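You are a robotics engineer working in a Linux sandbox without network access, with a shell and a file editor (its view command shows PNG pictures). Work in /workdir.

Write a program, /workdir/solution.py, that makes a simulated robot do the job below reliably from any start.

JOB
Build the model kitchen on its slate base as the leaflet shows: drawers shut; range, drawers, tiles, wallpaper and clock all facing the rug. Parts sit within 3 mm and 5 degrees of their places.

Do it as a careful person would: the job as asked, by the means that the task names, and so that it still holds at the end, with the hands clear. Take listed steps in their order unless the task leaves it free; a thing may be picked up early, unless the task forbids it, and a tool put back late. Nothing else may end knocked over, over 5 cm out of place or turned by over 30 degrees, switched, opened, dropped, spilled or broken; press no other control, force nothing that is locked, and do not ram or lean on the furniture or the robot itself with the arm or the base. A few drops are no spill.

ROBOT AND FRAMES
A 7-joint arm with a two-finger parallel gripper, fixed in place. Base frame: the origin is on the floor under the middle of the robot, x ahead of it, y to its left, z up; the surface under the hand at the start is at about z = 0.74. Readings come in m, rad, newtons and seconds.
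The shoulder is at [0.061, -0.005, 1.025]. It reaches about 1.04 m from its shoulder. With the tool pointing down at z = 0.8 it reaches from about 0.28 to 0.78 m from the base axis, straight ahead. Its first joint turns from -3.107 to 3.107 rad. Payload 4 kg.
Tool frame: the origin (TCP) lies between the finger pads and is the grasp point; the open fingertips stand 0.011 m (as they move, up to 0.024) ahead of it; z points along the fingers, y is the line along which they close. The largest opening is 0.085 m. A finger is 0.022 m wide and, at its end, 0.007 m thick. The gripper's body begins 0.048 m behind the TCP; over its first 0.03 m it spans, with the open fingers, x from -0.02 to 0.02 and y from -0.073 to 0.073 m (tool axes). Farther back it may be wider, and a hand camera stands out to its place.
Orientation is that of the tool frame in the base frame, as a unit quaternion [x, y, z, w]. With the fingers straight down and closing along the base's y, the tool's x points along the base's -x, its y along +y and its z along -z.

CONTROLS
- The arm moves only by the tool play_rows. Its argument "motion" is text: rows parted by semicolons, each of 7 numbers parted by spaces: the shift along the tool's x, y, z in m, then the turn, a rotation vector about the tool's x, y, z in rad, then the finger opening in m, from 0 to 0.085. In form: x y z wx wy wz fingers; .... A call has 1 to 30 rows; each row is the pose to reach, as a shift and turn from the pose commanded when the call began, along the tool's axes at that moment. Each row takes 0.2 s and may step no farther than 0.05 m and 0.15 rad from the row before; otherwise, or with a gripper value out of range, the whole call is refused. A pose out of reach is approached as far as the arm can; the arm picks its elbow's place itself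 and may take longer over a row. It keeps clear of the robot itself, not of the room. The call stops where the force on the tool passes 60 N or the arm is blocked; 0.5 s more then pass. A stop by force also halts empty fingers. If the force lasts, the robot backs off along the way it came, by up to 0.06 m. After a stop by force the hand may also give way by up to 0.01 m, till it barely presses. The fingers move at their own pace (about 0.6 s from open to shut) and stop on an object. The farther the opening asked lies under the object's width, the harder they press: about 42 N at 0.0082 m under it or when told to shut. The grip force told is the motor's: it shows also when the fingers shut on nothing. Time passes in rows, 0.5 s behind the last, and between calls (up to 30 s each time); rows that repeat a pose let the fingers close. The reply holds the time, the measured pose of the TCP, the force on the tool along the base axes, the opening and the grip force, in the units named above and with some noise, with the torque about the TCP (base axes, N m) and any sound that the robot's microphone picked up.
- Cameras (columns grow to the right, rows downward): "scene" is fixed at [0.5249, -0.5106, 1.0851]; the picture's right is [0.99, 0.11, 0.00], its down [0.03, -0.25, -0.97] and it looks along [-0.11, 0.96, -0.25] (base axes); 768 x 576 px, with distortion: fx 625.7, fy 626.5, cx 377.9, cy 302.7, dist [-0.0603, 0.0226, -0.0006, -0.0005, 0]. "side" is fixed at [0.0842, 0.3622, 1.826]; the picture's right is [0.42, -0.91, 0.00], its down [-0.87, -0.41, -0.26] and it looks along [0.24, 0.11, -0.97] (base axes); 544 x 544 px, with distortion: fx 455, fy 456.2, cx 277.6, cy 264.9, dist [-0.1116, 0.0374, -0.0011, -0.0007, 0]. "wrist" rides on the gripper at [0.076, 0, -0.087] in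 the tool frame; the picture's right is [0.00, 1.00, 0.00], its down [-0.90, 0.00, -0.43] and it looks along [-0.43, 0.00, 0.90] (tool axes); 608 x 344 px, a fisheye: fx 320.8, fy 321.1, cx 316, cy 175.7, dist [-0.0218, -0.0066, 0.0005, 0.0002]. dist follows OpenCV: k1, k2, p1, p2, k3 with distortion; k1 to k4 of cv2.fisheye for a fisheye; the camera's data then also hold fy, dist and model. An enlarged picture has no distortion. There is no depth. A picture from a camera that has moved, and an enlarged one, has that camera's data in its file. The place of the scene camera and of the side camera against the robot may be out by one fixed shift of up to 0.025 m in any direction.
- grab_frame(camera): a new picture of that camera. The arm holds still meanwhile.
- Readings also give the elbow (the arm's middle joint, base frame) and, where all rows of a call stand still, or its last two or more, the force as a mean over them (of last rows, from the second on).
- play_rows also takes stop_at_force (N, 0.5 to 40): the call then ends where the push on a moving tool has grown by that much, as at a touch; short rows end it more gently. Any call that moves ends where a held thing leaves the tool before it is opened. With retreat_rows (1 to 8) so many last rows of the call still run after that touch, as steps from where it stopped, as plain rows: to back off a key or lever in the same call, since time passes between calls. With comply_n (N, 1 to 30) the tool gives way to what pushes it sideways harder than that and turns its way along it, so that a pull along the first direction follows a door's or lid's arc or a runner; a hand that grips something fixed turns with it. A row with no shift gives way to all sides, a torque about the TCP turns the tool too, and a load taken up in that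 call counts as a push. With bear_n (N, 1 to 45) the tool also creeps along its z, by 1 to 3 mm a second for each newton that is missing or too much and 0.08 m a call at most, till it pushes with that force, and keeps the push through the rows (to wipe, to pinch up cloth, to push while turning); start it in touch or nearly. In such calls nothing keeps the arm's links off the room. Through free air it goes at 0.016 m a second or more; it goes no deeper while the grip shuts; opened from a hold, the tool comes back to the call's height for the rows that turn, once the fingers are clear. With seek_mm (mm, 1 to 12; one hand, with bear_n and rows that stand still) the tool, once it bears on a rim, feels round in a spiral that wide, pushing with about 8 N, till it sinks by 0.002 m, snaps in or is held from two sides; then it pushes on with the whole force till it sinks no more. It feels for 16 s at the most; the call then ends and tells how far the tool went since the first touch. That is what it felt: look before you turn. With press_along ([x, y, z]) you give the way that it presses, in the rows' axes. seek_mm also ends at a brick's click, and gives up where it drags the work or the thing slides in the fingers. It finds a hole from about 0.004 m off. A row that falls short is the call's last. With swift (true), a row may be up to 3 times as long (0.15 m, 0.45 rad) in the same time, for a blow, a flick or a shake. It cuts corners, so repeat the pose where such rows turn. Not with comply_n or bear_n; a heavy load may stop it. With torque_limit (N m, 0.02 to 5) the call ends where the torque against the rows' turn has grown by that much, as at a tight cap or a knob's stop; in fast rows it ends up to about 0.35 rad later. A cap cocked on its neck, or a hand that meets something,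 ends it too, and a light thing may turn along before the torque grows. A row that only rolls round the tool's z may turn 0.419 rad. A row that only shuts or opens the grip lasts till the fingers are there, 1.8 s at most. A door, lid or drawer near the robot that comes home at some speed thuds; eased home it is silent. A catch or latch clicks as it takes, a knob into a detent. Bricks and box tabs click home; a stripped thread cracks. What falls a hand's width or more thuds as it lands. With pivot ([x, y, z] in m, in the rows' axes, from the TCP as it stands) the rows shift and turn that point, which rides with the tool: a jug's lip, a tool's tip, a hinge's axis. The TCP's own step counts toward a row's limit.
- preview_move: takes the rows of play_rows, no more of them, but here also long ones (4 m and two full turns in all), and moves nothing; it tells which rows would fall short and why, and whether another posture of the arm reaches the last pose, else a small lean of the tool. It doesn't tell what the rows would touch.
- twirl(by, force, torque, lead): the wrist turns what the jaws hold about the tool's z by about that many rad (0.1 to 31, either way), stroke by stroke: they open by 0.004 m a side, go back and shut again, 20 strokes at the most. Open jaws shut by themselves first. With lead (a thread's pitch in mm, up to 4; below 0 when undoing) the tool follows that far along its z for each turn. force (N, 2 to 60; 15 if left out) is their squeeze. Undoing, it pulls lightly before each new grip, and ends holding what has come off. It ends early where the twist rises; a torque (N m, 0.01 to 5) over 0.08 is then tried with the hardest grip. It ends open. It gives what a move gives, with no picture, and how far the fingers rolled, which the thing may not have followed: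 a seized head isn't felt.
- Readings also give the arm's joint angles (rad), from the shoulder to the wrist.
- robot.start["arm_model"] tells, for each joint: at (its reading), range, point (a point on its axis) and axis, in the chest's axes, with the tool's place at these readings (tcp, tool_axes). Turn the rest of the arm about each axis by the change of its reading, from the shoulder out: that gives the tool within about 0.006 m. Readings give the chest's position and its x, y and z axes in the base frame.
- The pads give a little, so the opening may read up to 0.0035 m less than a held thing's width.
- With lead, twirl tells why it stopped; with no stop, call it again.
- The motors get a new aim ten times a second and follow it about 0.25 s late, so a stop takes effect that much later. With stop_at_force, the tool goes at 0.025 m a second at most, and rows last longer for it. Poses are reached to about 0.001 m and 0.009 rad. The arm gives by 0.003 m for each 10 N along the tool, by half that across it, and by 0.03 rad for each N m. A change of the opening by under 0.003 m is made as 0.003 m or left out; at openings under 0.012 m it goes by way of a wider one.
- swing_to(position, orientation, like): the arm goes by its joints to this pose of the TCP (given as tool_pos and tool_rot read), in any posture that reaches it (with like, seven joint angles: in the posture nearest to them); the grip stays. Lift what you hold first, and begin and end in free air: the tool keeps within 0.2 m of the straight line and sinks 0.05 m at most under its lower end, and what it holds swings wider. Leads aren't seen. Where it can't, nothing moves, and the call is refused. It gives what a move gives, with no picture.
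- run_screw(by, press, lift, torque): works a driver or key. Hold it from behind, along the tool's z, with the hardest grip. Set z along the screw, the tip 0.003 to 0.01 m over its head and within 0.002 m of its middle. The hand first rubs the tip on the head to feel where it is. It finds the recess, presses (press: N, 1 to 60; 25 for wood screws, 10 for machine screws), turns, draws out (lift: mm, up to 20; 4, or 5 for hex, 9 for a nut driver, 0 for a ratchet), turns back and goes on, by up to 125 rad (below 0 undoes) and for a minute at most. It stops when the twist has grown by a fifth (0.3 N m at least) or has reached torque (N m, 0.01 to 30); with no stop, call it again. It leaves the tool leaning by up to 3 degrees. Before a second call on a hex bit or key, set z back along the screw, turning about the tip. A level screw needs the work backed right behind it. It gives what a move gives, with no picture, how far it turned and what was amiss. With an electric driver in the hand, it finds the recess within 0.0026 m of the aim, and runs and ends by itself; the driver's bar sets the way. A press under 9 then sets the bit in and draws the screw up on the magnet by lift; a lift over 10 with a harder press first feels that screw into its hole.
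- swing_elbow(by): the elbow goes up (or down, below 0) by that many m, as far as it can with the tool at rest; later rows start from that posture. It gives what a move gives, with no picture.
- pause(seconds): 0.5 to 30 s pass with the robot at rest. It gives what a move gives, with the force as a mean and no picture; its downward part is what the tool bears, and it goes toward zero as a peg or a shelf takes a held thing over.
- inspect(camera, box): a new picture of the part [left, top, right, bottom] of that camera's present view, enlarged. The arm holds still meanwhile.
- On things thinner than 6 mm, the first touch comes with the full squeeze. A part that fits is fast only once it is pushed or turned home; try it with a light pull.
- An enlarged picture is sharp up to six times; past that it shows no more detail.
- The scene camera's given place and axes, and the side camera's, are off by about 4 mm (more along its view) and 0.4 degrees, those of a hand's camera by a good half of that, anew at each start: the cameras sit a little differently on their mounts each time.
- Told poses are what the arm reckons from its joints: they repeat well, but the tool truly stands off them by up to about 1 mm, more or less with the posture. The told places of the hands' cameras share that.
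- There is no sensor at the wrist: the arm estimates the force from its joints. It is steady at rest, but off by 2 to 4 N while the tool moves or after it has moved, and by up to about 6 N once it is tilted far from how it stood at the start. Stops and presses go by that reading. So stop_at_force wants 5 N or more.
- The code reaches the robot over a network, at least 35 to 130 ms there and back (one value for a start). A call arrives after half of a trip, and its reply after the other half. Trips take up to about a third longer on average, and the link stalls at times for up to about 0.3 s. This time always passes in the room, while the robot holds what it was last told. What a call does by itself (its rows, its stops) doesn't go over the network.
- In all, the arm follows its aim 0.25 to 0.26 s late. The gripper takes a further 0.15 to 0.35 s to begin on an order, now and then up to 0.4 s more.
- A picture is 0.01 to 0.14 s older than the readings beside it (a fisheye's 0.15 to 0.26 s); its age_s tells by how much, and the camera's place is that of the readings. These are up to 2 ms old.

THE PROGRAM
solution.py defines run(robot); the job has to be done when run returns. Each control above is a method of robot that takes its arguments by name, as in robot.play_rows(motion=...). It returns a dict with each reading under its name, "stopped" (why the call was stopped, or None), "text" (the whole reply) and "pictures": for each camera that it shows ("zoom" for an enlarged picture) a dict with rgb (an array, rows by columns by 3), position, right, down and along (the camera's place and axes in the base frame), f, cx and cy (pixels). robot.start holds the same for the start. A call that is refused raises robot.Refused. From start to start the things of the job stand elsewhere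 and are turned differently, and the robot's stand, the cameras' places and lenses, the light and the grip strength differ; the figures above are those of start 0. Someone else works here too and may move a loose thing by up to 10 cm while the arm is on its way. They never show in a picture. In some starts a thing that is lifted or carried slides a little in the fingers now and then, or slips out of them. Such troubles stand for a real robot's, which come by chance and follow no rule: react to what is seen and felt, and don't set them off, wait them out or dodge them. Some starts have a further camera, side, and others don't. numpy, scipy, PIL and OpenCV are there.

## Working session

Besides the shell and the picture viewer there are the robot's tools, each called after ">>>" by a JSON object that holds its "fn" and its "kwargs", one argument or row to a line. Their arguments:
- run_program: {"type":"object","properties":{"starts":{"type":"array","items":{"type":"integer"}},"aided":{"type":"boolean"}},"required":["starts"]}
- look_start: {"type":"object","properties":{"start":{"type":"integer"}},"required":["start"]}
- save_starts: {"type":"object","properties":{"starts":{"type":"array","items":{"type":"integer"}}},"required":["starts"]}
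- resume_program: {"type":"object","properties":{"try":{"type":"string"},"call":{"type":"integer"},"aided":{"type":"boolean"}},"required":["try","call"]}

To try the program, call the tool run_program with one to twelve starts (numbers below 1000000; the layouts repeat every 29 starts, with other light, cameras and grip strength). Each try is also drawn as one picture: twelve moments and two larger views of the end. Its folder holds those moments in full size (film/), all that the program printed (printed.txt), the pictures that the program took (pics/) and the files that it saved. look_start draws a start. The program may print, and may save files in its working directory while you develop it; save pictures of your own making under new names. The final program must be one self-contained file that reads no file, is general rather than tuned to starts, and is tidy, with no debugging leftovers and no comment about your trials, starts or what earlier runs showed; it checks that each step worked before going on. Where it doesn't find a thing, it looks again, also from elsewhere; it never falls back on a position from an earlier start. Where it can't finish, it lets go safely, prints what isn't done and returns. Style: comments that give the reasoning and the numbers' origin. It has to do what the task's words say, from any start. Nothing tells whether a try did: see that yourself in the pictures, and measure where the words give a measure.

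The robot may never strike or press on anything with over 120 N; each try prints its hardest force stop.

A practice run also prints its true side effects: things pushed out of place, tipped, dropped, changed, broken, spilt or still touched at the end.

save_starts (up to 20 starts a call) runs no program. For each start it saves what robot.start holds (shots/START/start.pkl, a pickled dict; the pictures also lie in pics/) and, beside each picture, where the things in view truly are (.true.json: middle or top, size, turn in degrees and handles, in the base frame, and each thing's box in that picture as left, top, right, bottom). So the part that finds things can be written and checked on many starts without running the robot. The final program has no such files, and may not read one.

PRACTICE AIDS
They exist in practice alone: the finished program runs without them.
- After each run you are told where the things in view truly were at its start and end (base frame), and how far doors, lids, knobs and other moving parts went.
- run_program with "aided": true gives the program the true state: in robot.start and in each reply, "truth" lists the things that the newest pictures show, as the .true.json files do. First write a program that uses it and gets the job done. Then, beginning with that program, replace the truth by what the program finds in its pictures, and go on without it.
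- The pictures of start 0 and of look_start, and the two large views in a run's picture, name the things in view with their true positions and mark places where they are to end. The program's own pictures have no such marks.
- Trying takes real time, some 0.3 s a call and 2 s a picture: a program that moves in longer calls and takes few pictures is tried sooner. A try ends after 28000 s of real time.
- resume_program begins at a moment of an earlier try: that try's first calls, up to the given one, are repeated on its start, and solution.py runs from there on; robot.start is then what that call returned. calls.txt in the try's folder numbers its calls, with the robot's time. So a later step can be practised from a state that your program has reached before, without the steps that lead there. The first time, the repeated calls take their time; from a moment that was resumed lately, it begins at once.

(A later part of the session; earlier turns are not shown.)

```bash
cd /workdir && cat src/l_job.py src/m_run.py
```

```text
# ---------------------------------------------------------------- the whole job

TRIES = 10  # for one place, counting the moves that put a fallen part right


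class Builder(PanelFitter):
    """Builds the kitchen, one place after the other, and puts right what goes wrong on the way."""

    def __init__(self, robot):
        super().__init__(robot)
        self.lost = []  # what has got away and is still to be found
        self.swung = None  # while the rack is swung forward: by which end, and its heading before

    def next_place(self):
        return next((number for number in range(len(PLACES)) if not self.part_at(number)), None)

    def behind_rack(self, thing):
        x, y, _ = apply(inv(self.world.all(RACK)[0].T), thing.centre)
        return abs(x) < 0.2 and y > 0.05 and bool(self.loose(WALL))

    def pull_rack(self, thing):
        """Swings the rack forward, so that the leaning hand gets to a part behind it."""
        group, options, choice = self.rack_group(), grasps(thing.kind, [thing.T[2, :3]], SKEWS), None
        movable = [other for other in self.loose(*PINCHES) if other is not thing]
        side = 1 if apply(inv(group[0].T), thing.centre + 0.1 * unit(SHOULDER - thing.centre))[0] > 0 else -1
        for angle in np.array([12, 18, 24]) * DEG:
            swept = [(part.shape, self.swing(side, s * angle) @ part.T) for part in group for s in (0, 0.33, 0.67, 1)]
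            if self.world.clearance(swept[3::4], 2 * MM, group + movable) < 2 * MM:
                break
            choice, self.reserved = angle, swept
            if feasible(self.world.supposing(group, self.swing(side, 0.7 * angle)), thing, thing.T, options):
                break
        if choice is None:
            raise Trouble("no room to move the rack")
        for other in movable:
            if min(gap(*body, *other.body, 5 * MM) for body in self.reserved) < 4 * MM:
                self.clear_away(other)
        heading = yaw_of(group[0].T)
        self.swing_rack(side, choice)
        self.swung = side, heading

    def return_rack(self, kind):
        """Swings the rack back once no part of that kind is behind it. If that cannot be done, it is still within its limits."""
        if not self.swung or self.held or kind is not WALL and any(map(self.behind_rack, self.loose(kind))):
            return
        (side, heading), self.swung, self.reserved = self.swung, None, []
        angle = side * wrap(yaw_of(self.world.all(RACK)[0].T) - heading)
        if abs(angle) > 4 * DEG and self.rack_hook(side, angle):
            self.swing_rack(side, angle)

    def clear_away(self, thing):
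        self.study(thing)
        if not self.stage(thing):
            self.nudge(thing)

    def blocker(self, thing, X, possible):
        """Another loose part near X that has to go to make something possible, if there is one."""
        near = sorted((other for other in self.loose(*PINCHES) if other is not thing), key=lambda other: np.linalg.norm(other.centre - X))[:4]
        count = next((k for k in range(len(near) + 1) if possible(self.world.supposing(near[:k]))), 0)
        return near[count - 1] if count else None

    def make_way(self, thing, place):
        """Does one thing towards getting a part to its place, where no single grasp does that."""
        spots, options = self.free_spots(thing, thing.kind.upright)[:1], grasps(thing.kind, [thing.T[2, :3]])
        other = self.blocker(thing, self.target(place)[:3, 3], lambda world: all(self.plan_for(thing, T, place, world) for T in spots))
        if not other and self.stage(thing, place):
            return
        other = other or self.blocker(thing, thing.centre, lambda world: feasible(world, thing, thing.T, options))
        if other:
            self.clear_away(other)
        elif self.behind_rack(thing) and not self.swung:
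            self.pull_rack(thing)
        else:
            self.nudge(thing)

    def fetch(self, place):
        """Takes a loose part for that place, with a grasp that suits the place too."""
        if not self.loose(place.kind):
            self.search_table([place.kind])
        loose = self.loose(place.kind)
        if not loose:
            raise Trouble(f"the {place.kind.name} is nowhere to be seen")
        plans = [self.plan_for(thing, thing.T, place) for thing in loose]
        costs = [plan.cost if plan else 9 + polar(thing.T)[1] for plan, thing in zip(plans, loose)]
        # What has fallen onto the base is in the way there.
        thing = loose[np.argmin([cost - 20 * self.on_base(thing) for cost, thing in zip(costs, loose)])]
        for _ in range(6):
            self.study(thing)
            plan = self.plan_for(thing, thing.T, place)
            if plan:
                log("plan", thing.kind.name, round(plan.cost, 2), plan.grasp.G[:3, 3] / MM, plan.grasp.G[:3, 2], plan.opening, plan.release)  # DEV
                self.take(thing, plan)
                return plan
            self.make_way(thing, place)
            self.return_rack(place.kind)
        raise Trouble(f"no way to take the {thing.kind.name}")

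    def in_place(self, thing, T):
        return any(np.less(apart(U @ pose(thing.shape.middle), T @ pose(thing.shape.middle)), NEAR_ENOUGH).all()
                   for U in (alike(thing.kind, thing.T) if thing.kind.turns != ROUND else [thing.T @ spin(EZ * yaw_of(inv(thing.T) @ T))]))

    def adopt(self, place):
        """A loose part that has come to rest in that place by itself, or a drawer that only needs shutting."""
        for thing in self.loose(place.kind):
            if place.kind not in (DRAWER, *IN_RACK) and apart(thing.T, self.target(place))[0] < 0.01:
                self.study(thing)  # so that a poor measurement does not have it pulled out again
            out = -(inv(self.target(place)) @ thing.T)[1, 3] * (place.kind is DRAWER)
            if -2 * MM < out < 0.035 and self.in_place(thing, self.target(place) @ flat(0, -out, 0)):
                if out > MM:
                    poses = [thing.T @ pose(DRAWER_FRONT + (0, -0.03, 0.035), turn(EZ * way) @ DOWN) for way in (np.pi / 2, -np.pi / 2)]
                    self.arm.grip = PUSHING_GAP
                    self.go(max(poses, key=lambda T: self.fits_hand([T], PUSHING_GAP)))
                    self.push_shut(thing, place)
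                return thing
        return None

    def build(self, number):
        place = PLACES[number]
        log(f"=== {number} {place.kind.name}")  # DEV
        self.return_rack(place.kind)
        thing = self.adopt(place)
        log("adopted") if thing else None  # DEV
        if not thing and place.kind in IN_RACK:
            thing = self.held or self.fetch_panel(place)
            self.slot_in(place)
        elif not thing:
            plan, thing = self.fetch(place), self.held
            {DRAWER: self.slide_in, MANTEL: self.cap}.get(place.kind, self.seat)(place, plan)
        thing.place = number
        print(f"Built in: {place.kind.name} ({number + 1} of {len(PLACES)}).")
        D = inv(self.base.T @ place.T) @ thing.T  # DEV
        log(f"BUILT {number} {place.kind.name}", D[:3, 3] / MM, round(yaw_of(D) / DEG, 1))  # DEV

    def straighten(self, thing):
        """A panel can stay leaning in its slot. Gripping it, or the mantel on it, sets it upright."""
        T = self.base.T @ PLACES[thing.place].T
        if thing.kind is MANTEL:
            options = [(grasp.G, grasp.width) for grasp in grasps(MANTEL, [EZ], pinches=[(EY, box(12, 28, -9.9, 9.9, 5, 17.3))])]
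        else:
            options = [(moved(G, EX * -G[0, 3] * inward), width) for inward in (1, 0) for side in (1, -1)
                       for G, width in [panel_grasp(thing.kind, side, 0.016)]]
        for G, width in options:
            if self.fits_hand([T @ G, moved(T @ G, EZ * 0.05)], width + 0.016, thing):
                log("straighten", thing.kind.name)  # DEV
                self.arm.grip = width + 0.016
                self.go(moved(T @ G, EZ * 0.05))
                self.enter(T @ G, stop_at_force=TOUCH)
                self.arm.set_grip(width - SQUEEZE)
                if thing.kind is WALL:  # lifted a little, its foot comes free of what it has stuck on
                    self.move([moved(self.arm.aim, EZ * z) for z in (0.004, -0.001)], stride=0.002, pressing=True)
                    self.arm.pause()
                    log("  reseated", self.arm.force)  # DEV
                self.arm.set_grip(width + SLACK_GRIP)
                self.arm.pause()
                self.arm.set_grip(width + 0.016)
                self.back_out()
                return self.shift(self.part_at(PLACES[thing.place].on) if thing.kind is MANTEL else thing,
                                  self.base.T @ PLACES[PLACES[thing.place].on].T if thing.kind is MANTEL else T)
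        raise Trouble(f"no way to set the {thing.kind.name} upright")

    def survey(self):
        """Measures the model afresh from several sides. A part that is not in its place counts as loose again."""
        self.arm.tag = "survey"  # DEV
        self.arm.grip, built = WIDE_OPEN, self.built()
        spots = [(x, 0.01, 0.04) for x in (-0.085, 0, 0.085)] + [(x, 0.045, 0.14) for x in (0.06, -0.06)] * (not self.loose(TILES))
        for again in (False, True):
            views = self.looks((around(apply(self.base.T, spot), 0.04), 0.24, self.base.T[:3, :3] @ (side, -0.7, 1), 0.085, [self.base, *built])
                               for spot in spots for side in (-0.45, 0.45))
            self.shift(self.base, self.locate([self.base, *built], views, self.base.T).T)
            self.shift(self.base, self.fit(self.base, views).T)
            fits = [self.fit_model([view], (4, 3) + CLOSE_FIT) for view in views]
            if np.average([fit.share for fit in fits], weights=[fit.length + 1e-6 for fit in fits]) > SEEN:
                break
            if again:
                raise Trouble("the base does not show")
            self.find_group([self.base, *built])
        # What is left of the arm's own error differs with the posture, so each view is shifted until it agrees on the base.
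        for view, fit in zip(views, fits):
            if fit.share > SEEN and fit.length > 0.3 and apart(fit.T, self.base.T)[0] < 3.5 * MM:
                view.correct(self.base.T @ inv(fit.T))
        for thing in built:
            if thing.kind in (MANTEL, *IN_RACK):  # these can lean, and take along what is on them
                fit = self.fit(thing, views, reaches=(5, 4, 3) + CLOSE_FIT)
                if fit.share > SEEN and fit.length > 0.4:
                    self.shift(thing, fit.T)
        for thing in built[::-1]:
            # What carries a part that is in its place is in its own too, and is mostly hidden.
            if not any(PLACES[other.place].on == thing.place for other in self.built()):
                self.audit(thing, views)

    def audit(self, thing, views):
        """Keeps a part as built unless the pictures clearly show it elsewhere, or nowhere."""
        place, others, turning = PLACES[thing.place], self.world.bodies(thing), thing.kind.turns != ROUND
        home = refine(thing.shape, thing.T, views, (1.5, 1, 0.8, 0.8), (0.5 * MM,) * 3 + (0.01, 0.01, 0.01 * turning), others, blur=BLUR)
        fits = [self.fit(thing, views, reaches=(6, 4, 3) + CLOSE_FIT)]
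        if thing.kind is CLOCK:
            fits += [self.fit(thing, views, thing.T @ spin(EZ * np.pi))]
        if thing.kind is not DRAWER:  # it may stand on its peg
            slack = (2 * MM,) * 3 + (0.08, 0.08, 0.06 * turning)
            fits += [refine(thing.shape, moved(thing.T, EZ * place.sink), views, (3,) + CLOSE_FIT, slack, others, blur=BLUR)]
        best = max(fits, key=lambda fit: fit.share)
        D, F = (inv(self.base.T @ place.T) @ T for T in (home.T, best.T))  # DEV
        log(f"  audit {thing.place} {thing.kind.name[:5]} {home.share:.2f} {home.length / MM:.0f}", D[:3, 3] / MM, turn_of(D) / DEG, f"best {best.share:.2f}", F[:3, 3] / MM, turn_of(F) / DEG)  # DEV
        if home.length < 0.1 or home.share > max(best.share - 0.15, 0.35):
            return
        if best.share < SEEN:
            log("AUDIT gone", thing.kind.name)  # DEV
            thing.place = None
            self.lost.append(Lost(thing, "is not in its place", True))
        elif not self.in_place(Thing(thing.kind, best.T), self.target(place)):
            log("AUDIT loose", thing.kind.name)  # DEV
            thing.T, thing.place = best.T, None

    def leaning(self):
        """The built parts that stand on or in a slot and lean out of their places."""
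        return [thing for thing in self.world.things if thing.kind in (MANTEL, WALL) and thing.place is not None
                and abs(apply(inv(self.base.T @ PLACES[thing.place].T), thing.centre)[1]) > 1.5 * MM]

    def free_hand(self):
        """Gets the hand empty and clear of the things. A panel stays in it, as it cannot be put aside."""
        self.arm.pause()
        if self.held and self.arm.stop and self.held.kind not in IN_RACK:  # it has met something, so it is not where it was thought to be
            self.trace = None
        if self.held and not self.holding():
            self.held.T = self.arm.tool @ self.hold
            log("DROPPED", self.held.kind.name, "at", apply(inv(self.base.T), self.held.centre) / MM)  # DEV
            self.lost.append(Lost(self.held, "fell", True))
            self.held = None
        if not self.held and self.arm.opening > self.arm.grip + 3 * MM:
            self.arm.set_grip(self.arm.opening + 8 * MM)
        self.raise_elbow()
        self.back_out()
        if self.held and self.nipped:  # it is back in its slot
            self.release(self.arm.opening + PANEL_ROOM)
            self.move([self.arm.aim @ pose(EZ * -0.06)])
        self.nipped = False
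        if self.held and self.held.kind in IN_RACK:
            return self.move([moved(self.arm.aim, EZ * 0.01)])
        if self.held:
            self.put_aside()
        self.move([moved(self.arm.aim, EZ * max(self.floor + 0.03 - self.arm.aim[2, 3], 0))])
        self.arm.set_grip(WIDE_OPEN)

    def let_go(self):
        """Leaves the hand empty, open and high above the table, whatever has gone before."""
        if self.holding():
            with contextlib.suppress(Trouble):
                self.back_out()
                self.put_aside()
        if self.holding():  # wherever it is, it is lowered until it rests on something
            self.arm.follow([moved(self.arm.aim, EZ * (TABLE - lowest(self.load_at(self.arm.aim))))], 0.004, stop_at_force=TOUCH)
            self.release(self.arm.opening + 8 * MM)
        self.held = None
        with contextlib.suppress(Trouble):
            self.back_out()
        self.climb(TALLEST + 0.04 - self.arm.aim[2, 3])
        self.arm.set_grip(WIDE_OPEN)

    def find_panel(self, panel):
        """A panel that has got away may still stand in the base or the rack, and have been moved with that."""
        place = next(place for place in PLACES if place.kind is panel.kind)
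        rack = self.world.all(RACK)[0]
        self.world.things = [thing for thing in self.world.things if thing is not panel] + [panel]
        if apart(panel.T, self.target(place))[0] < 0.03:
            self.survey()
            fit = self.fit_slotted(panel, place, self.slant_views(panel))
        elif apart(panel.T, rack.T @ IN_RACK[panel.kind])[0] < 0.05:
            panel.T = rack.T @ IN_RACK[panel.kind]
            self.find_group(self.rack_group())
            fit = self.fit(panel, self.slant_views(panel), reaches=(8, 6, 5, 4, 3) + CLOSE_FIT)
        else:
            fit = Fit(panel.T, 0, 0)
        if fit.share > SEEN:
            panel.T = fit.T
        else:
            self.world.things.remove(panel)
            self.find_again(panel, True)

    def recover(self):
        self.arm.tag = "recover"  # DEV
        self.free_hand()
        while self.lost and not self.held:
            thing, fallen = self.lost[0].thing, self.lost[0].fallen
            if thing is self.base or thing.place is not None:
                self.survey()
            elif thing.kind in IN_RACK:
                self.find_panel(thing)
            else:
                self.world.things = [other for other in self.world.things if other is not thing]
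                self.find_again(thing, fallen)
            self.lost.pop(0)

    def build_all(self):
        """Goes on until a survey finds every part in its place. There is one before the wall too, which bars the way to the rest."""
        failures, troubled, surveyed = collections.Counter(), False, False
        while True:
            number = self.next_place()
            try:
                if troubled or self.lost:
                    self.recover()
                    if failures[number] in (3, 7) and not self.held:  # the fault may lie with what is built
                        self.survey()
                    troubled = False
                elif number in (None, len(PLACES) - 1) and not surveyed and not self.held:
                    self.survey()
                    surveyed = not self.lost
                elif number in (None, len(PLACES) - 1) and self.leaning() and failures["leaning"] < 4 and not self.held:
                    failures["leaning"] += 1
                    self.straighten(self.leaning()[0])
                    surveyed = False
                elif number is None:
                    return
                else:
                    failures[number] += 1
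                    self.build(number)
                    checkpoint(self, str(number))  # DEV
                    surveyed = False
            except Exception as trouble:  # a refused call, or a fit that breaks down on a poor picture, is met in the same way
                log("TROUBLE", trouble)  # DEV
                print(f"Setback: {trouble}.")
                log("BUG", traceback.format_exc()) if not isinstance(trouble, Trouble) else None  # DEV
                failures[number] += troubled or number is None
                self.lost += [trouble] * isinstance(trouble, Lost)
                troubled = True
                if failures[number] > TRIES:
                    raise


def run(robot):
    builder = Builder(robot)
    try:
        builder.take_stock()
        builder.build_all()
        print("The kitchen is built, and all its parts were measured in their places.")
    except Exception as trouble:  # whatever it is, the hand still has to let go
        undone = [place.kind.name for number, place in enumerate(PLACES) if not builder.part_at(number)]
        print(f"Not finished: {trouble}. Not built in: {', '.join(undone) or 'nothing, but the last check failed'}.")
    try:
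        builder.let_go()
    except (Trouble, robot.Refused) as trouble:
        print(f"The hand could not be taken clear: {trouble}.")
```

```bash
cd /workdir && cat > /tmp/m.py <<'E'
import glob,os,cv2,numpy as np,sys
d='/workdir/runs/061_start1020'
calls=[l.split() for l in open(d+'/calls.txt')]
P=sorted(glob.glob(d+'/pics/*.png'),key=lambda f:int(os.path.basename(f).split('_')[0]))
print(len(P),[os.path.basename(p) for p in P[:3]],os.path.basename(P[-1]))
ins=[c for c in calls if c[3] in('inspect','grab_frame')]
print(len(ins))
Z=[p for p in P if not os.path.basename(p).startswith('000')]
lo,hi=float(sys.argv[1]),float(sys.argv[2])
ims=[]
for c,p in zip(ins,Z):
    if lo<float(c[1])<hi:
        im=cv2.resize(cv2.imread(p),(250,250),interpolation=cv2.INTER_AREA); cv2.putText(im,f'{c[0]} {c[1]} '+os.path.basename(p)[:4],(4,18),0,.5,(0,0,255),1); ims.append(im)
while len(ims)%6: ims.append(0*ims[0])
cv2.imwrite('/workdir/view/a.png',np.vstack([np.hstack(ims[i:i+6]) for i in range(0,len(ims),6)]))
E
python3 /tmp/m.py 1950 2090; sed -n 1425,1480p runs/061_start1020/calls.txt | tr '\n' ';'
```

```text
867 ['000_scene.png', '000_wrist.png', '000_side.png'] 3693_zoom.png
864
1425 1985.0 s inspect;1426 1992.2 s play_rows;1427 1994.3 s play_rows;1428 1995.4 s pause;1429 1995.5 s inspect;1430 1998.5 s play_rows;1431 2001.9 s play_rows;1432 2004.5 s play_rows;1433 2005.6 s pause;1434 2005.7 s inspect;1435 2012.6 s play_rows;1436 2014.8 s play_rows;1437 2015.8 s pause;1438 2015.9 s inspect;1439 2016.9 s play_rows;1440 2018.0 s pause;1441 2018.1 s inspect;1442 2019.9 s play_rows;1443 2021.0 s pause;1444 2021.1 s inspect;1445 2023.0 s play_rows;1446 2024.1 s pause;1447 2024.2 s inspect;1448 2025.2 s play_rows;1449 2028.9 s play_rows;1450 2031.6 s play_rows;1451 2033.1 s play_rows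;1452 2034.2 s pause;1453 2035.2 s pause;1454 2036.0 s play_rows;1455 2037.8 s play_rows;1456 2040.4 s play_rows;1457 2041.5 s pause;1458 2041.5 s inspect;1459 2044.1 s play_rows;1460 2045.5 s swing_elbow;1461 2046.8 s play_rows;1462 2049.7 s swing_elbow;1463 2050.7 s pause;1464 2050.8 s inspect;1465 2054.1 s play_rows;1466 2055.2 s pause;1467 2055.3 s inspect;1468 2059.1 s play_rows;1469 2060.3 s swing_elbow;1470 2061.4 s pause;1471 2061.5 s inspect;1472 2064.1 s play_rows;1473 2066.3 s play_rows;1474 2067.3 s pause;1475 2067.4 s inspect;1476 2070.5 s play_rows;1477 2072.2 s swing_elbow;1478 2073.2 s pause;1479 2073.3 s inspect;1480 2082.1 s play_rows;
```

View /workdir/view/a.png

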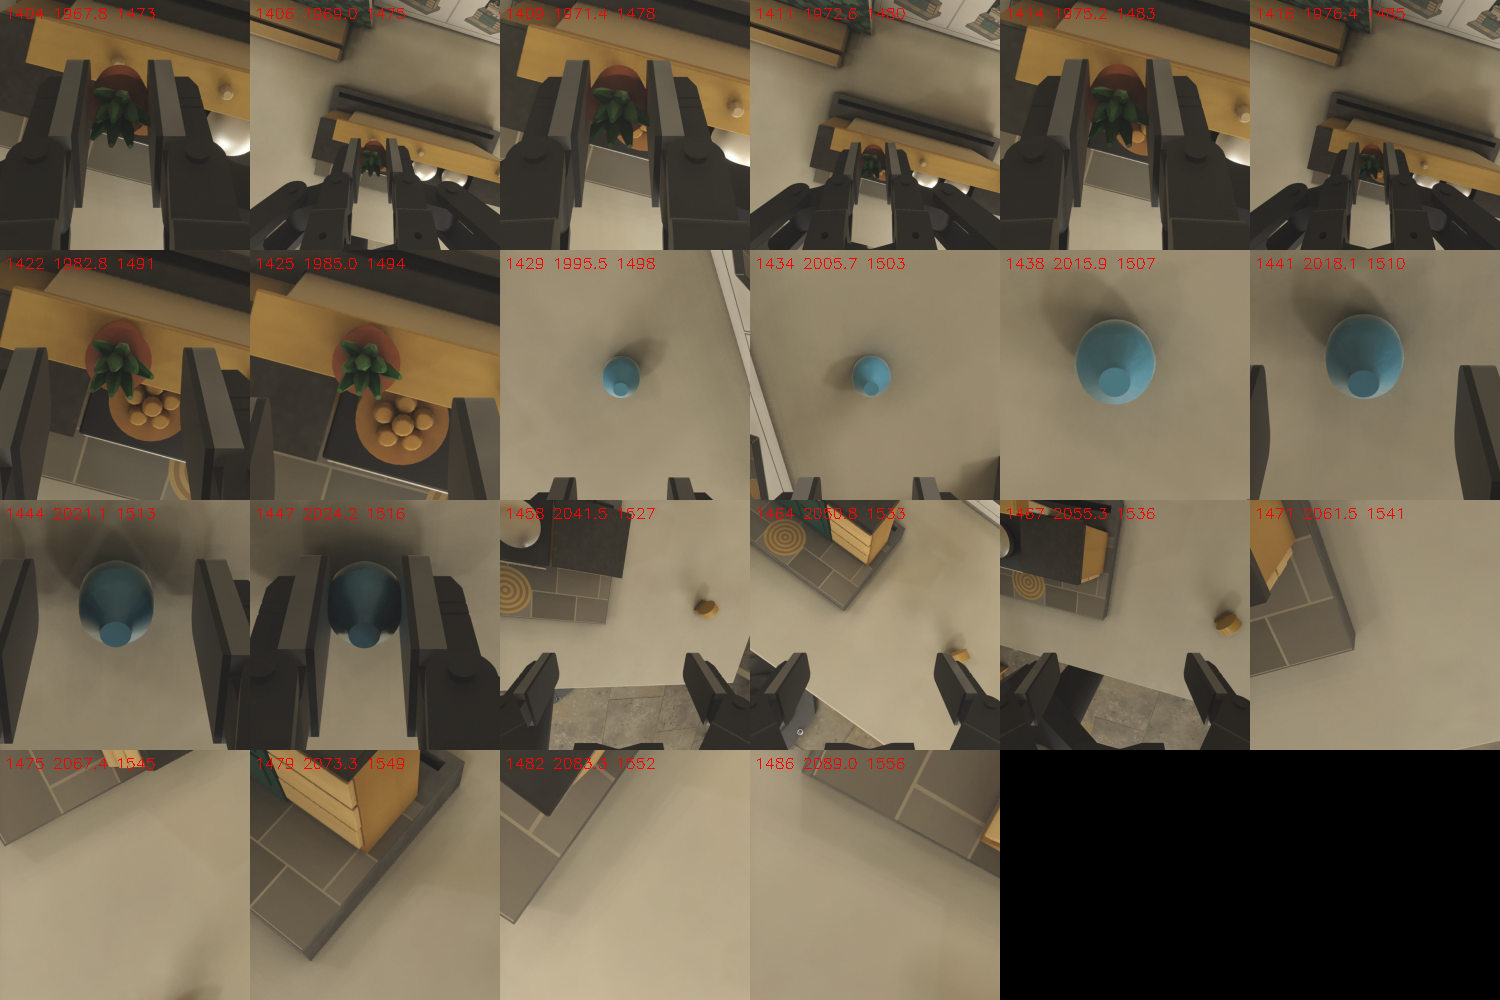

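View /workdir/runs/061_start1020/film/11_6160s.png

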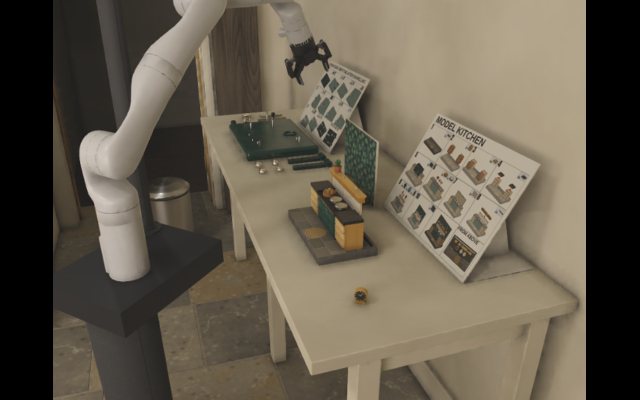

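```bash
cd /workdir && cat > /tmp/m2.py <<'E'
import glob,os,cv2,numpy as np,json
d='/workdir/runs/061_start1020'
ims=[cv2.resize(cv2.imread(f'{d}/pics/{n}_zoom.png'),(600,600)) for n in (1527,1533,1536)]
F=[cv2.resize(cv2.imread(f)[:,50:590],(600,444)) for f in (d+'/film/05_1503s.png',d+'/film/06_2059s.png',d+'/film/07_2681s.png')]
cv2.imwrite('/workdir/view/a.png',np.vstack([np.hstack(ims),np.hstack(F)]))
for n in (1516,1527,1533): print(open(f'{d}/pics/{n}_zoom.json').read()[:500])
E
python3 /tmp/m2.py; grep -n "def go" -A48 src/i_hand.py src/g_scout.py src/h_grasp.py src/e_world.py src/b_arm.py | head -150
```

```text
{"position": [0.7155, 0.3498, 0.8545], "right": [0.2595, -0.9657, -0.0006], "down": [-0.8716, -0.2346, 0.4305], "along": [-0.4159, -0.1112, -0.9026], "f": 1283.8, "cx": 299.3, "cy": 36.8, "age_s": 0.224}
{"position": [0.4449, 0.3046, 0.9958], "right": [0.7777, -0.5612, 0.2833], "down": [-0.6273, -0.7224, 0.291], "along": [0.0414, -0.404, -0.9138], "f": 440.9, "cx": 301.5, "cy": 312.3, "age_s": 0.219}
{"position": [0.4397, 0.1585, 0.9958], "right": [0.9781, -0.1697, 0.1207], "down": [-0.1518, -0.9777, -0.1451], "along": [0.1426, 0.1236, -0.982], "f": 440.7, "cx": 303.8, "cy": 312.2, "age_s": 0.208}
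src/g_scout.py:51:    def go(self, goal):
src/g_scout.py-52-        """Takes the hand to that pose through free room; what it holds stays low where it can."""
src/g_scout.py-53-        _, q2, q3, q4, q5, q6, _ = self.arm.reply["joint angles"]
src/g_scout.py-54-        if not self.held and (min(q2, q4, q6) < 0 or abs(q3) > 1 or abs(q5) > 1.7):
src/g_scout.py-55-            log("UNFOLD", self.arm.reply["joint angles"])  # DEV
src/g_scout.py-56-            self.unfold(polar(self.arm.aim)[0])
src/g_scout.py-57-        # A part may slide on the way, and turn by 8 degrees.
src/g_scout.py-58-        sway = 0 if self.trace else SWAY
src/g_scout.py-59-        way = self.held and self.world.low_route(self.arm.aim, goal, self.load(), CARRY + sway,
src/g_scout.py-60-                                                 LOW_MARGIN + sway + 0.13 * min(self.held.shape.radius, 0.1))
src/g_scout.py-61-        log("  low way", way and (len(way), round(max(T[2, 3] for T in way) - goal[2, 3], 3))) if self.held else None  # DEV
src/g_scout.py-62-        way = way or sum(self.world.route(self.arm.aim, goal, self.load(), self.floor), [])
src/g_scout.py-63-        for stretch in np.array_split(way, 1 + len(way) // 9):
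src/g_scout.py-64-            self.move(stretch)
src/g_scout.py-65-            self.raise_elbow()
src/g_scout.py-66-
src/g_scout.py-67-    def raise_elbow(self):
src/g_scout.py-68-        """The arm lets its elbow drift sideways, which costs reach."""
src/g_scout.py-69-        if abs(self.arm.reply["joint angles"][2]) > 0.35:
src/g_scout.py-70-            self.arm.note(self.robot.swing_elbow(by=0.2))
src/g_scout.py-71-
src/g_scout.py-72-    def look(self, points, far, towards=EZ, half=1.0, but=()):
src/g_scout.py-73-        self.go(self.world.viewpoint(points, far, towards, self.arm.aim, self.floor, but))
src/g_scout.py-74-        return self.arm.picture(points.mean(0), half)
src/g_scout.py-75-
src/g_scout.py-76-    def looks(self, wishes):
src/g_scout.py-77-        """Takes those of the looks that the arm can get to."""
src/g_scout.py-78-        views = []
src/g_scout.py-79-        for wish in wishes:
src/g_scout.py-80-            for _ in range(2):
src/g_scout.py-81-                try:
src/g_scout.py-82-                    views.append(self.look(*wish))
src/g_scout.py-83-                    break
src/g_scout.py-84-                except Trouble as trouble:
src/g_scout.py-85-                    log("look skipped:", trouble)  # DEV
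src/g_scout.py-86-                    if not self.arm.stop:
src/g_scout.py-87-                        break
src/g_scout.py-88-                    self.unfold(polar(self.arm.aim)[0])
src/g_scout.py-89-        return views
src/g_scout.py-90-
src/g_scout.py-91-    def unfold(self, bearing):
src/g_scout.py-92-        """Lifts the hand and brings the arm into the posture that joints() plans with."""
src/g_scout.py-93-        T = from_polar([min(bearing, MAST - 0.25), 0.48, 1.1, 0, -0.3, 0])
src/g_scout.py-94-        self.arm.follow([moved(self.arm.aim, EZ * max(TALLEST + 0.04 - self.arm.aim[2, 3], 0))])
src/g_scout.py-95-        for _ in range(4):
src/g_scout.py-96-            try:
src/g_scout.py-97-                self.arm.note(self.robot.swing_to(position=T[:3, 3].tolist(), like=joints(T).tolist(),
src/g_scout.py-98-                                                  orientation=Rotation.from_matrix(T[:3, :3]).as_quat().tolist()))
src/g_scout.py-99-                self.arm.aim, self.arm.stop = self.arm.bend @ moved(T, self.arm.offset), None
```

View /workdir/view/a.png

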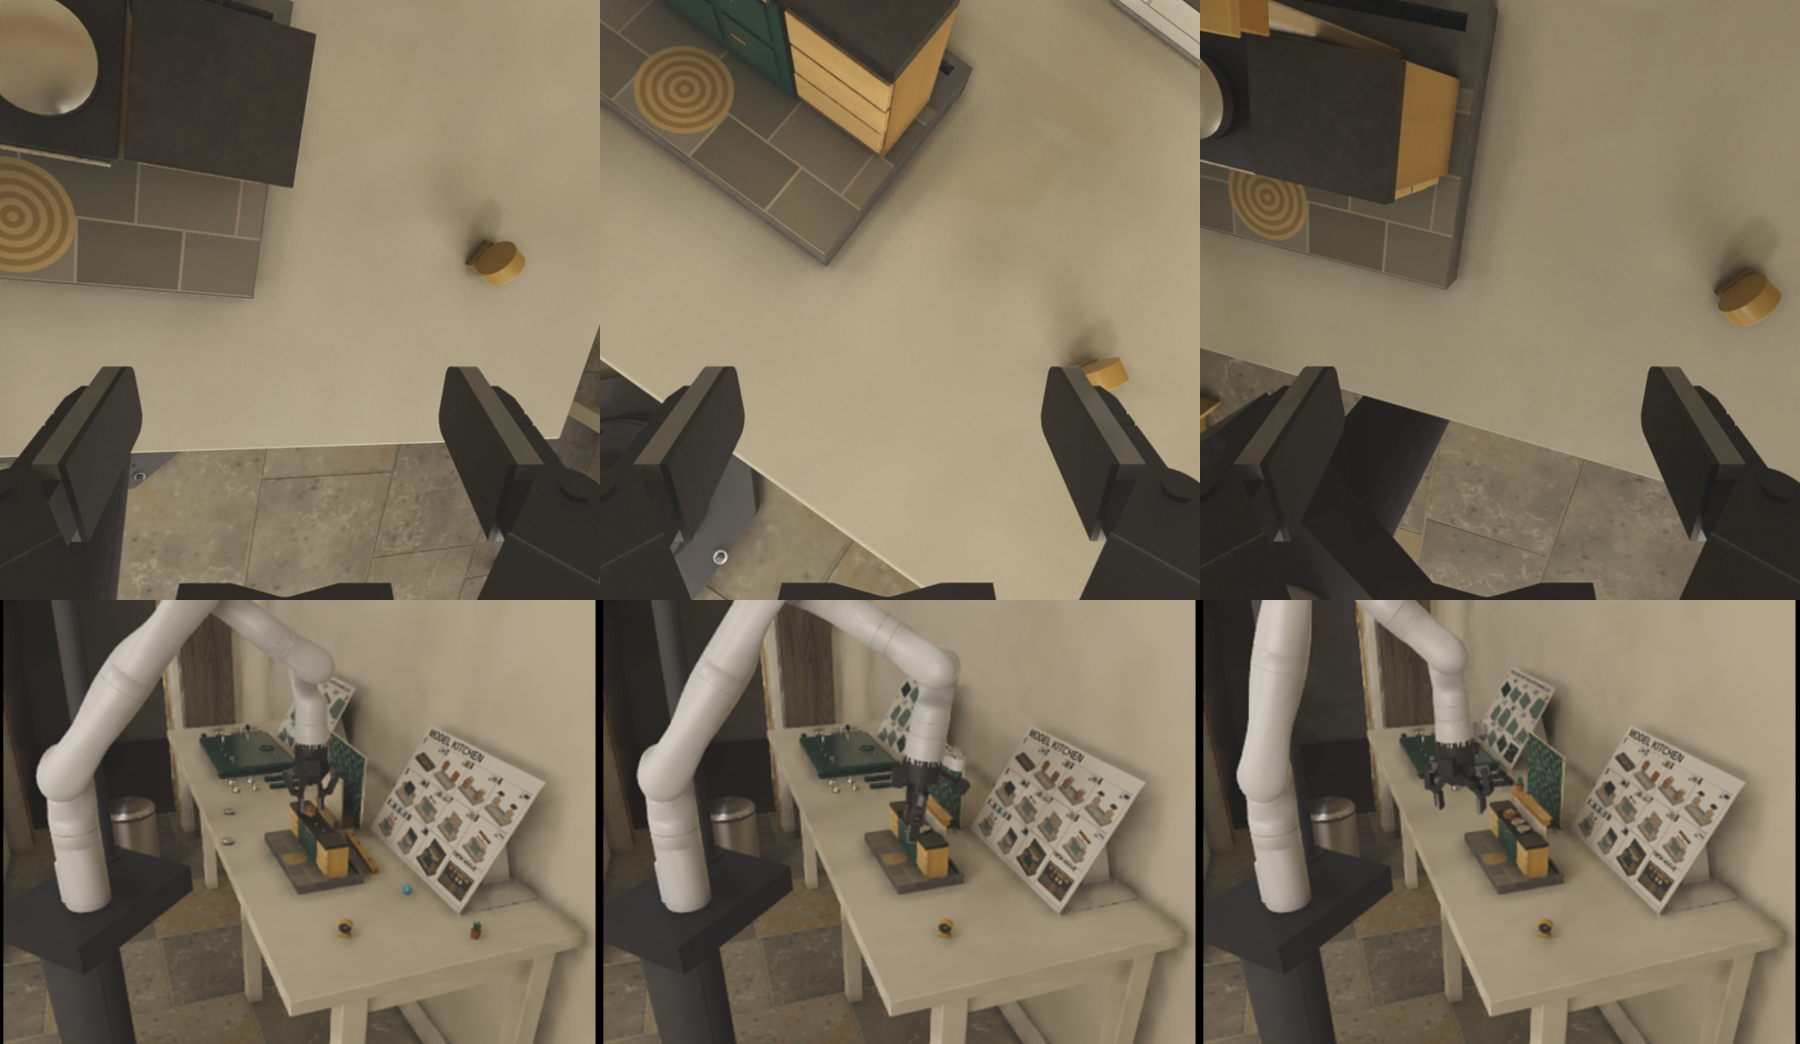

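```bash
cd /workdir && cmp solution.py runs/061_start1029/solution.py && cmp solution.py dev/final_061.py && echo "same as tested" && grep -nE "^import|^from" solution.py; echo "--- file access / leftovers:"; grep -nE "\bopen\(|pickle|imread|imwrite|np\.load|np\.save|truth|# DEV|TODO|exec\(" solution.py; echo "--- comments about trials:"; grep -niE "(#|\"\"\").*(trial|earlier run|start [0-9]|layout|practice)" solution.py; echo "--- totals:"; grep -c "held thing left" runs/061_start10*/printed.txt; grep -h "let down\|been moved" runs/061_start10*/printed.txt | sort | uniq -c; sed -n 1,25p solution.py
```

```text
same as tested
9:import collections
10:import contextlib
11:import copy
12:import functools
13:import itertools
14:from typing import NamedTuple
16:import cv2
17:import numpy as np
18:from scipy import fft
19:from scipy.optimize import least_squares
20:from scipy.spatial import ConvexHull, cKDTree
21:from scipy.spatial.transform import Rotation
--- file access / leftovers:
--- comments about trials:
--- totals:
runs/061_start1020/printed.txt:2
runs/061_start1021/printed.txt:1
runs/061_start1022/printed.txt:2
runs/061_start1023/printed.txt:0
runs/061_start1024/printed.txt:0
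runs/061_start1025/printed.txt:0
runs/061_start1026/printed.txt:0
runs/061_start1027/printed.txt:0
runs/061_start1028/printed.txt:1
runs/061_start1029/printed.txt:1
      1 Setback: the carcass has been let down as it hung.
      1 Setback: the carcass has been moved.
      1 Setback: the clock has been moved.
      1 Setback: the drawer has been let down as it hung.
      2 Setback: the drawer has been moved.
      1 Setback: the mantel has been moved.
      1 Setback: the range has been let down as it hung.
"""Builds the model kitchen on its slate base, in the order of its leaflet.

All seeing is done with the wrist camera: shapes of the parts are fitted to the edges in enlarged
pictures. The base's printed pattern calibrates that camera to about 0.3 mm, which the pegs and
slots need. Each part is measured before it is taken, in the fingers, and after it is set in; one
that has been moved, or has slipped out, is searched for and taken anew. At the end the whole
model is measured again.
"""
import collections
import contextlib
import copy
import functools
import itertools
from typing import NamedTuple

import cv2
import numpy as np
from scipy import fft
from scipy.optimize import least_squares
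from scipy.spatial import ConvexHull, cKDTree
from scipy.spatial.transform import Rotation

MM = 0.001
DEG = np.pi / 180
EX, EY, EZ = np.eye(3)
```

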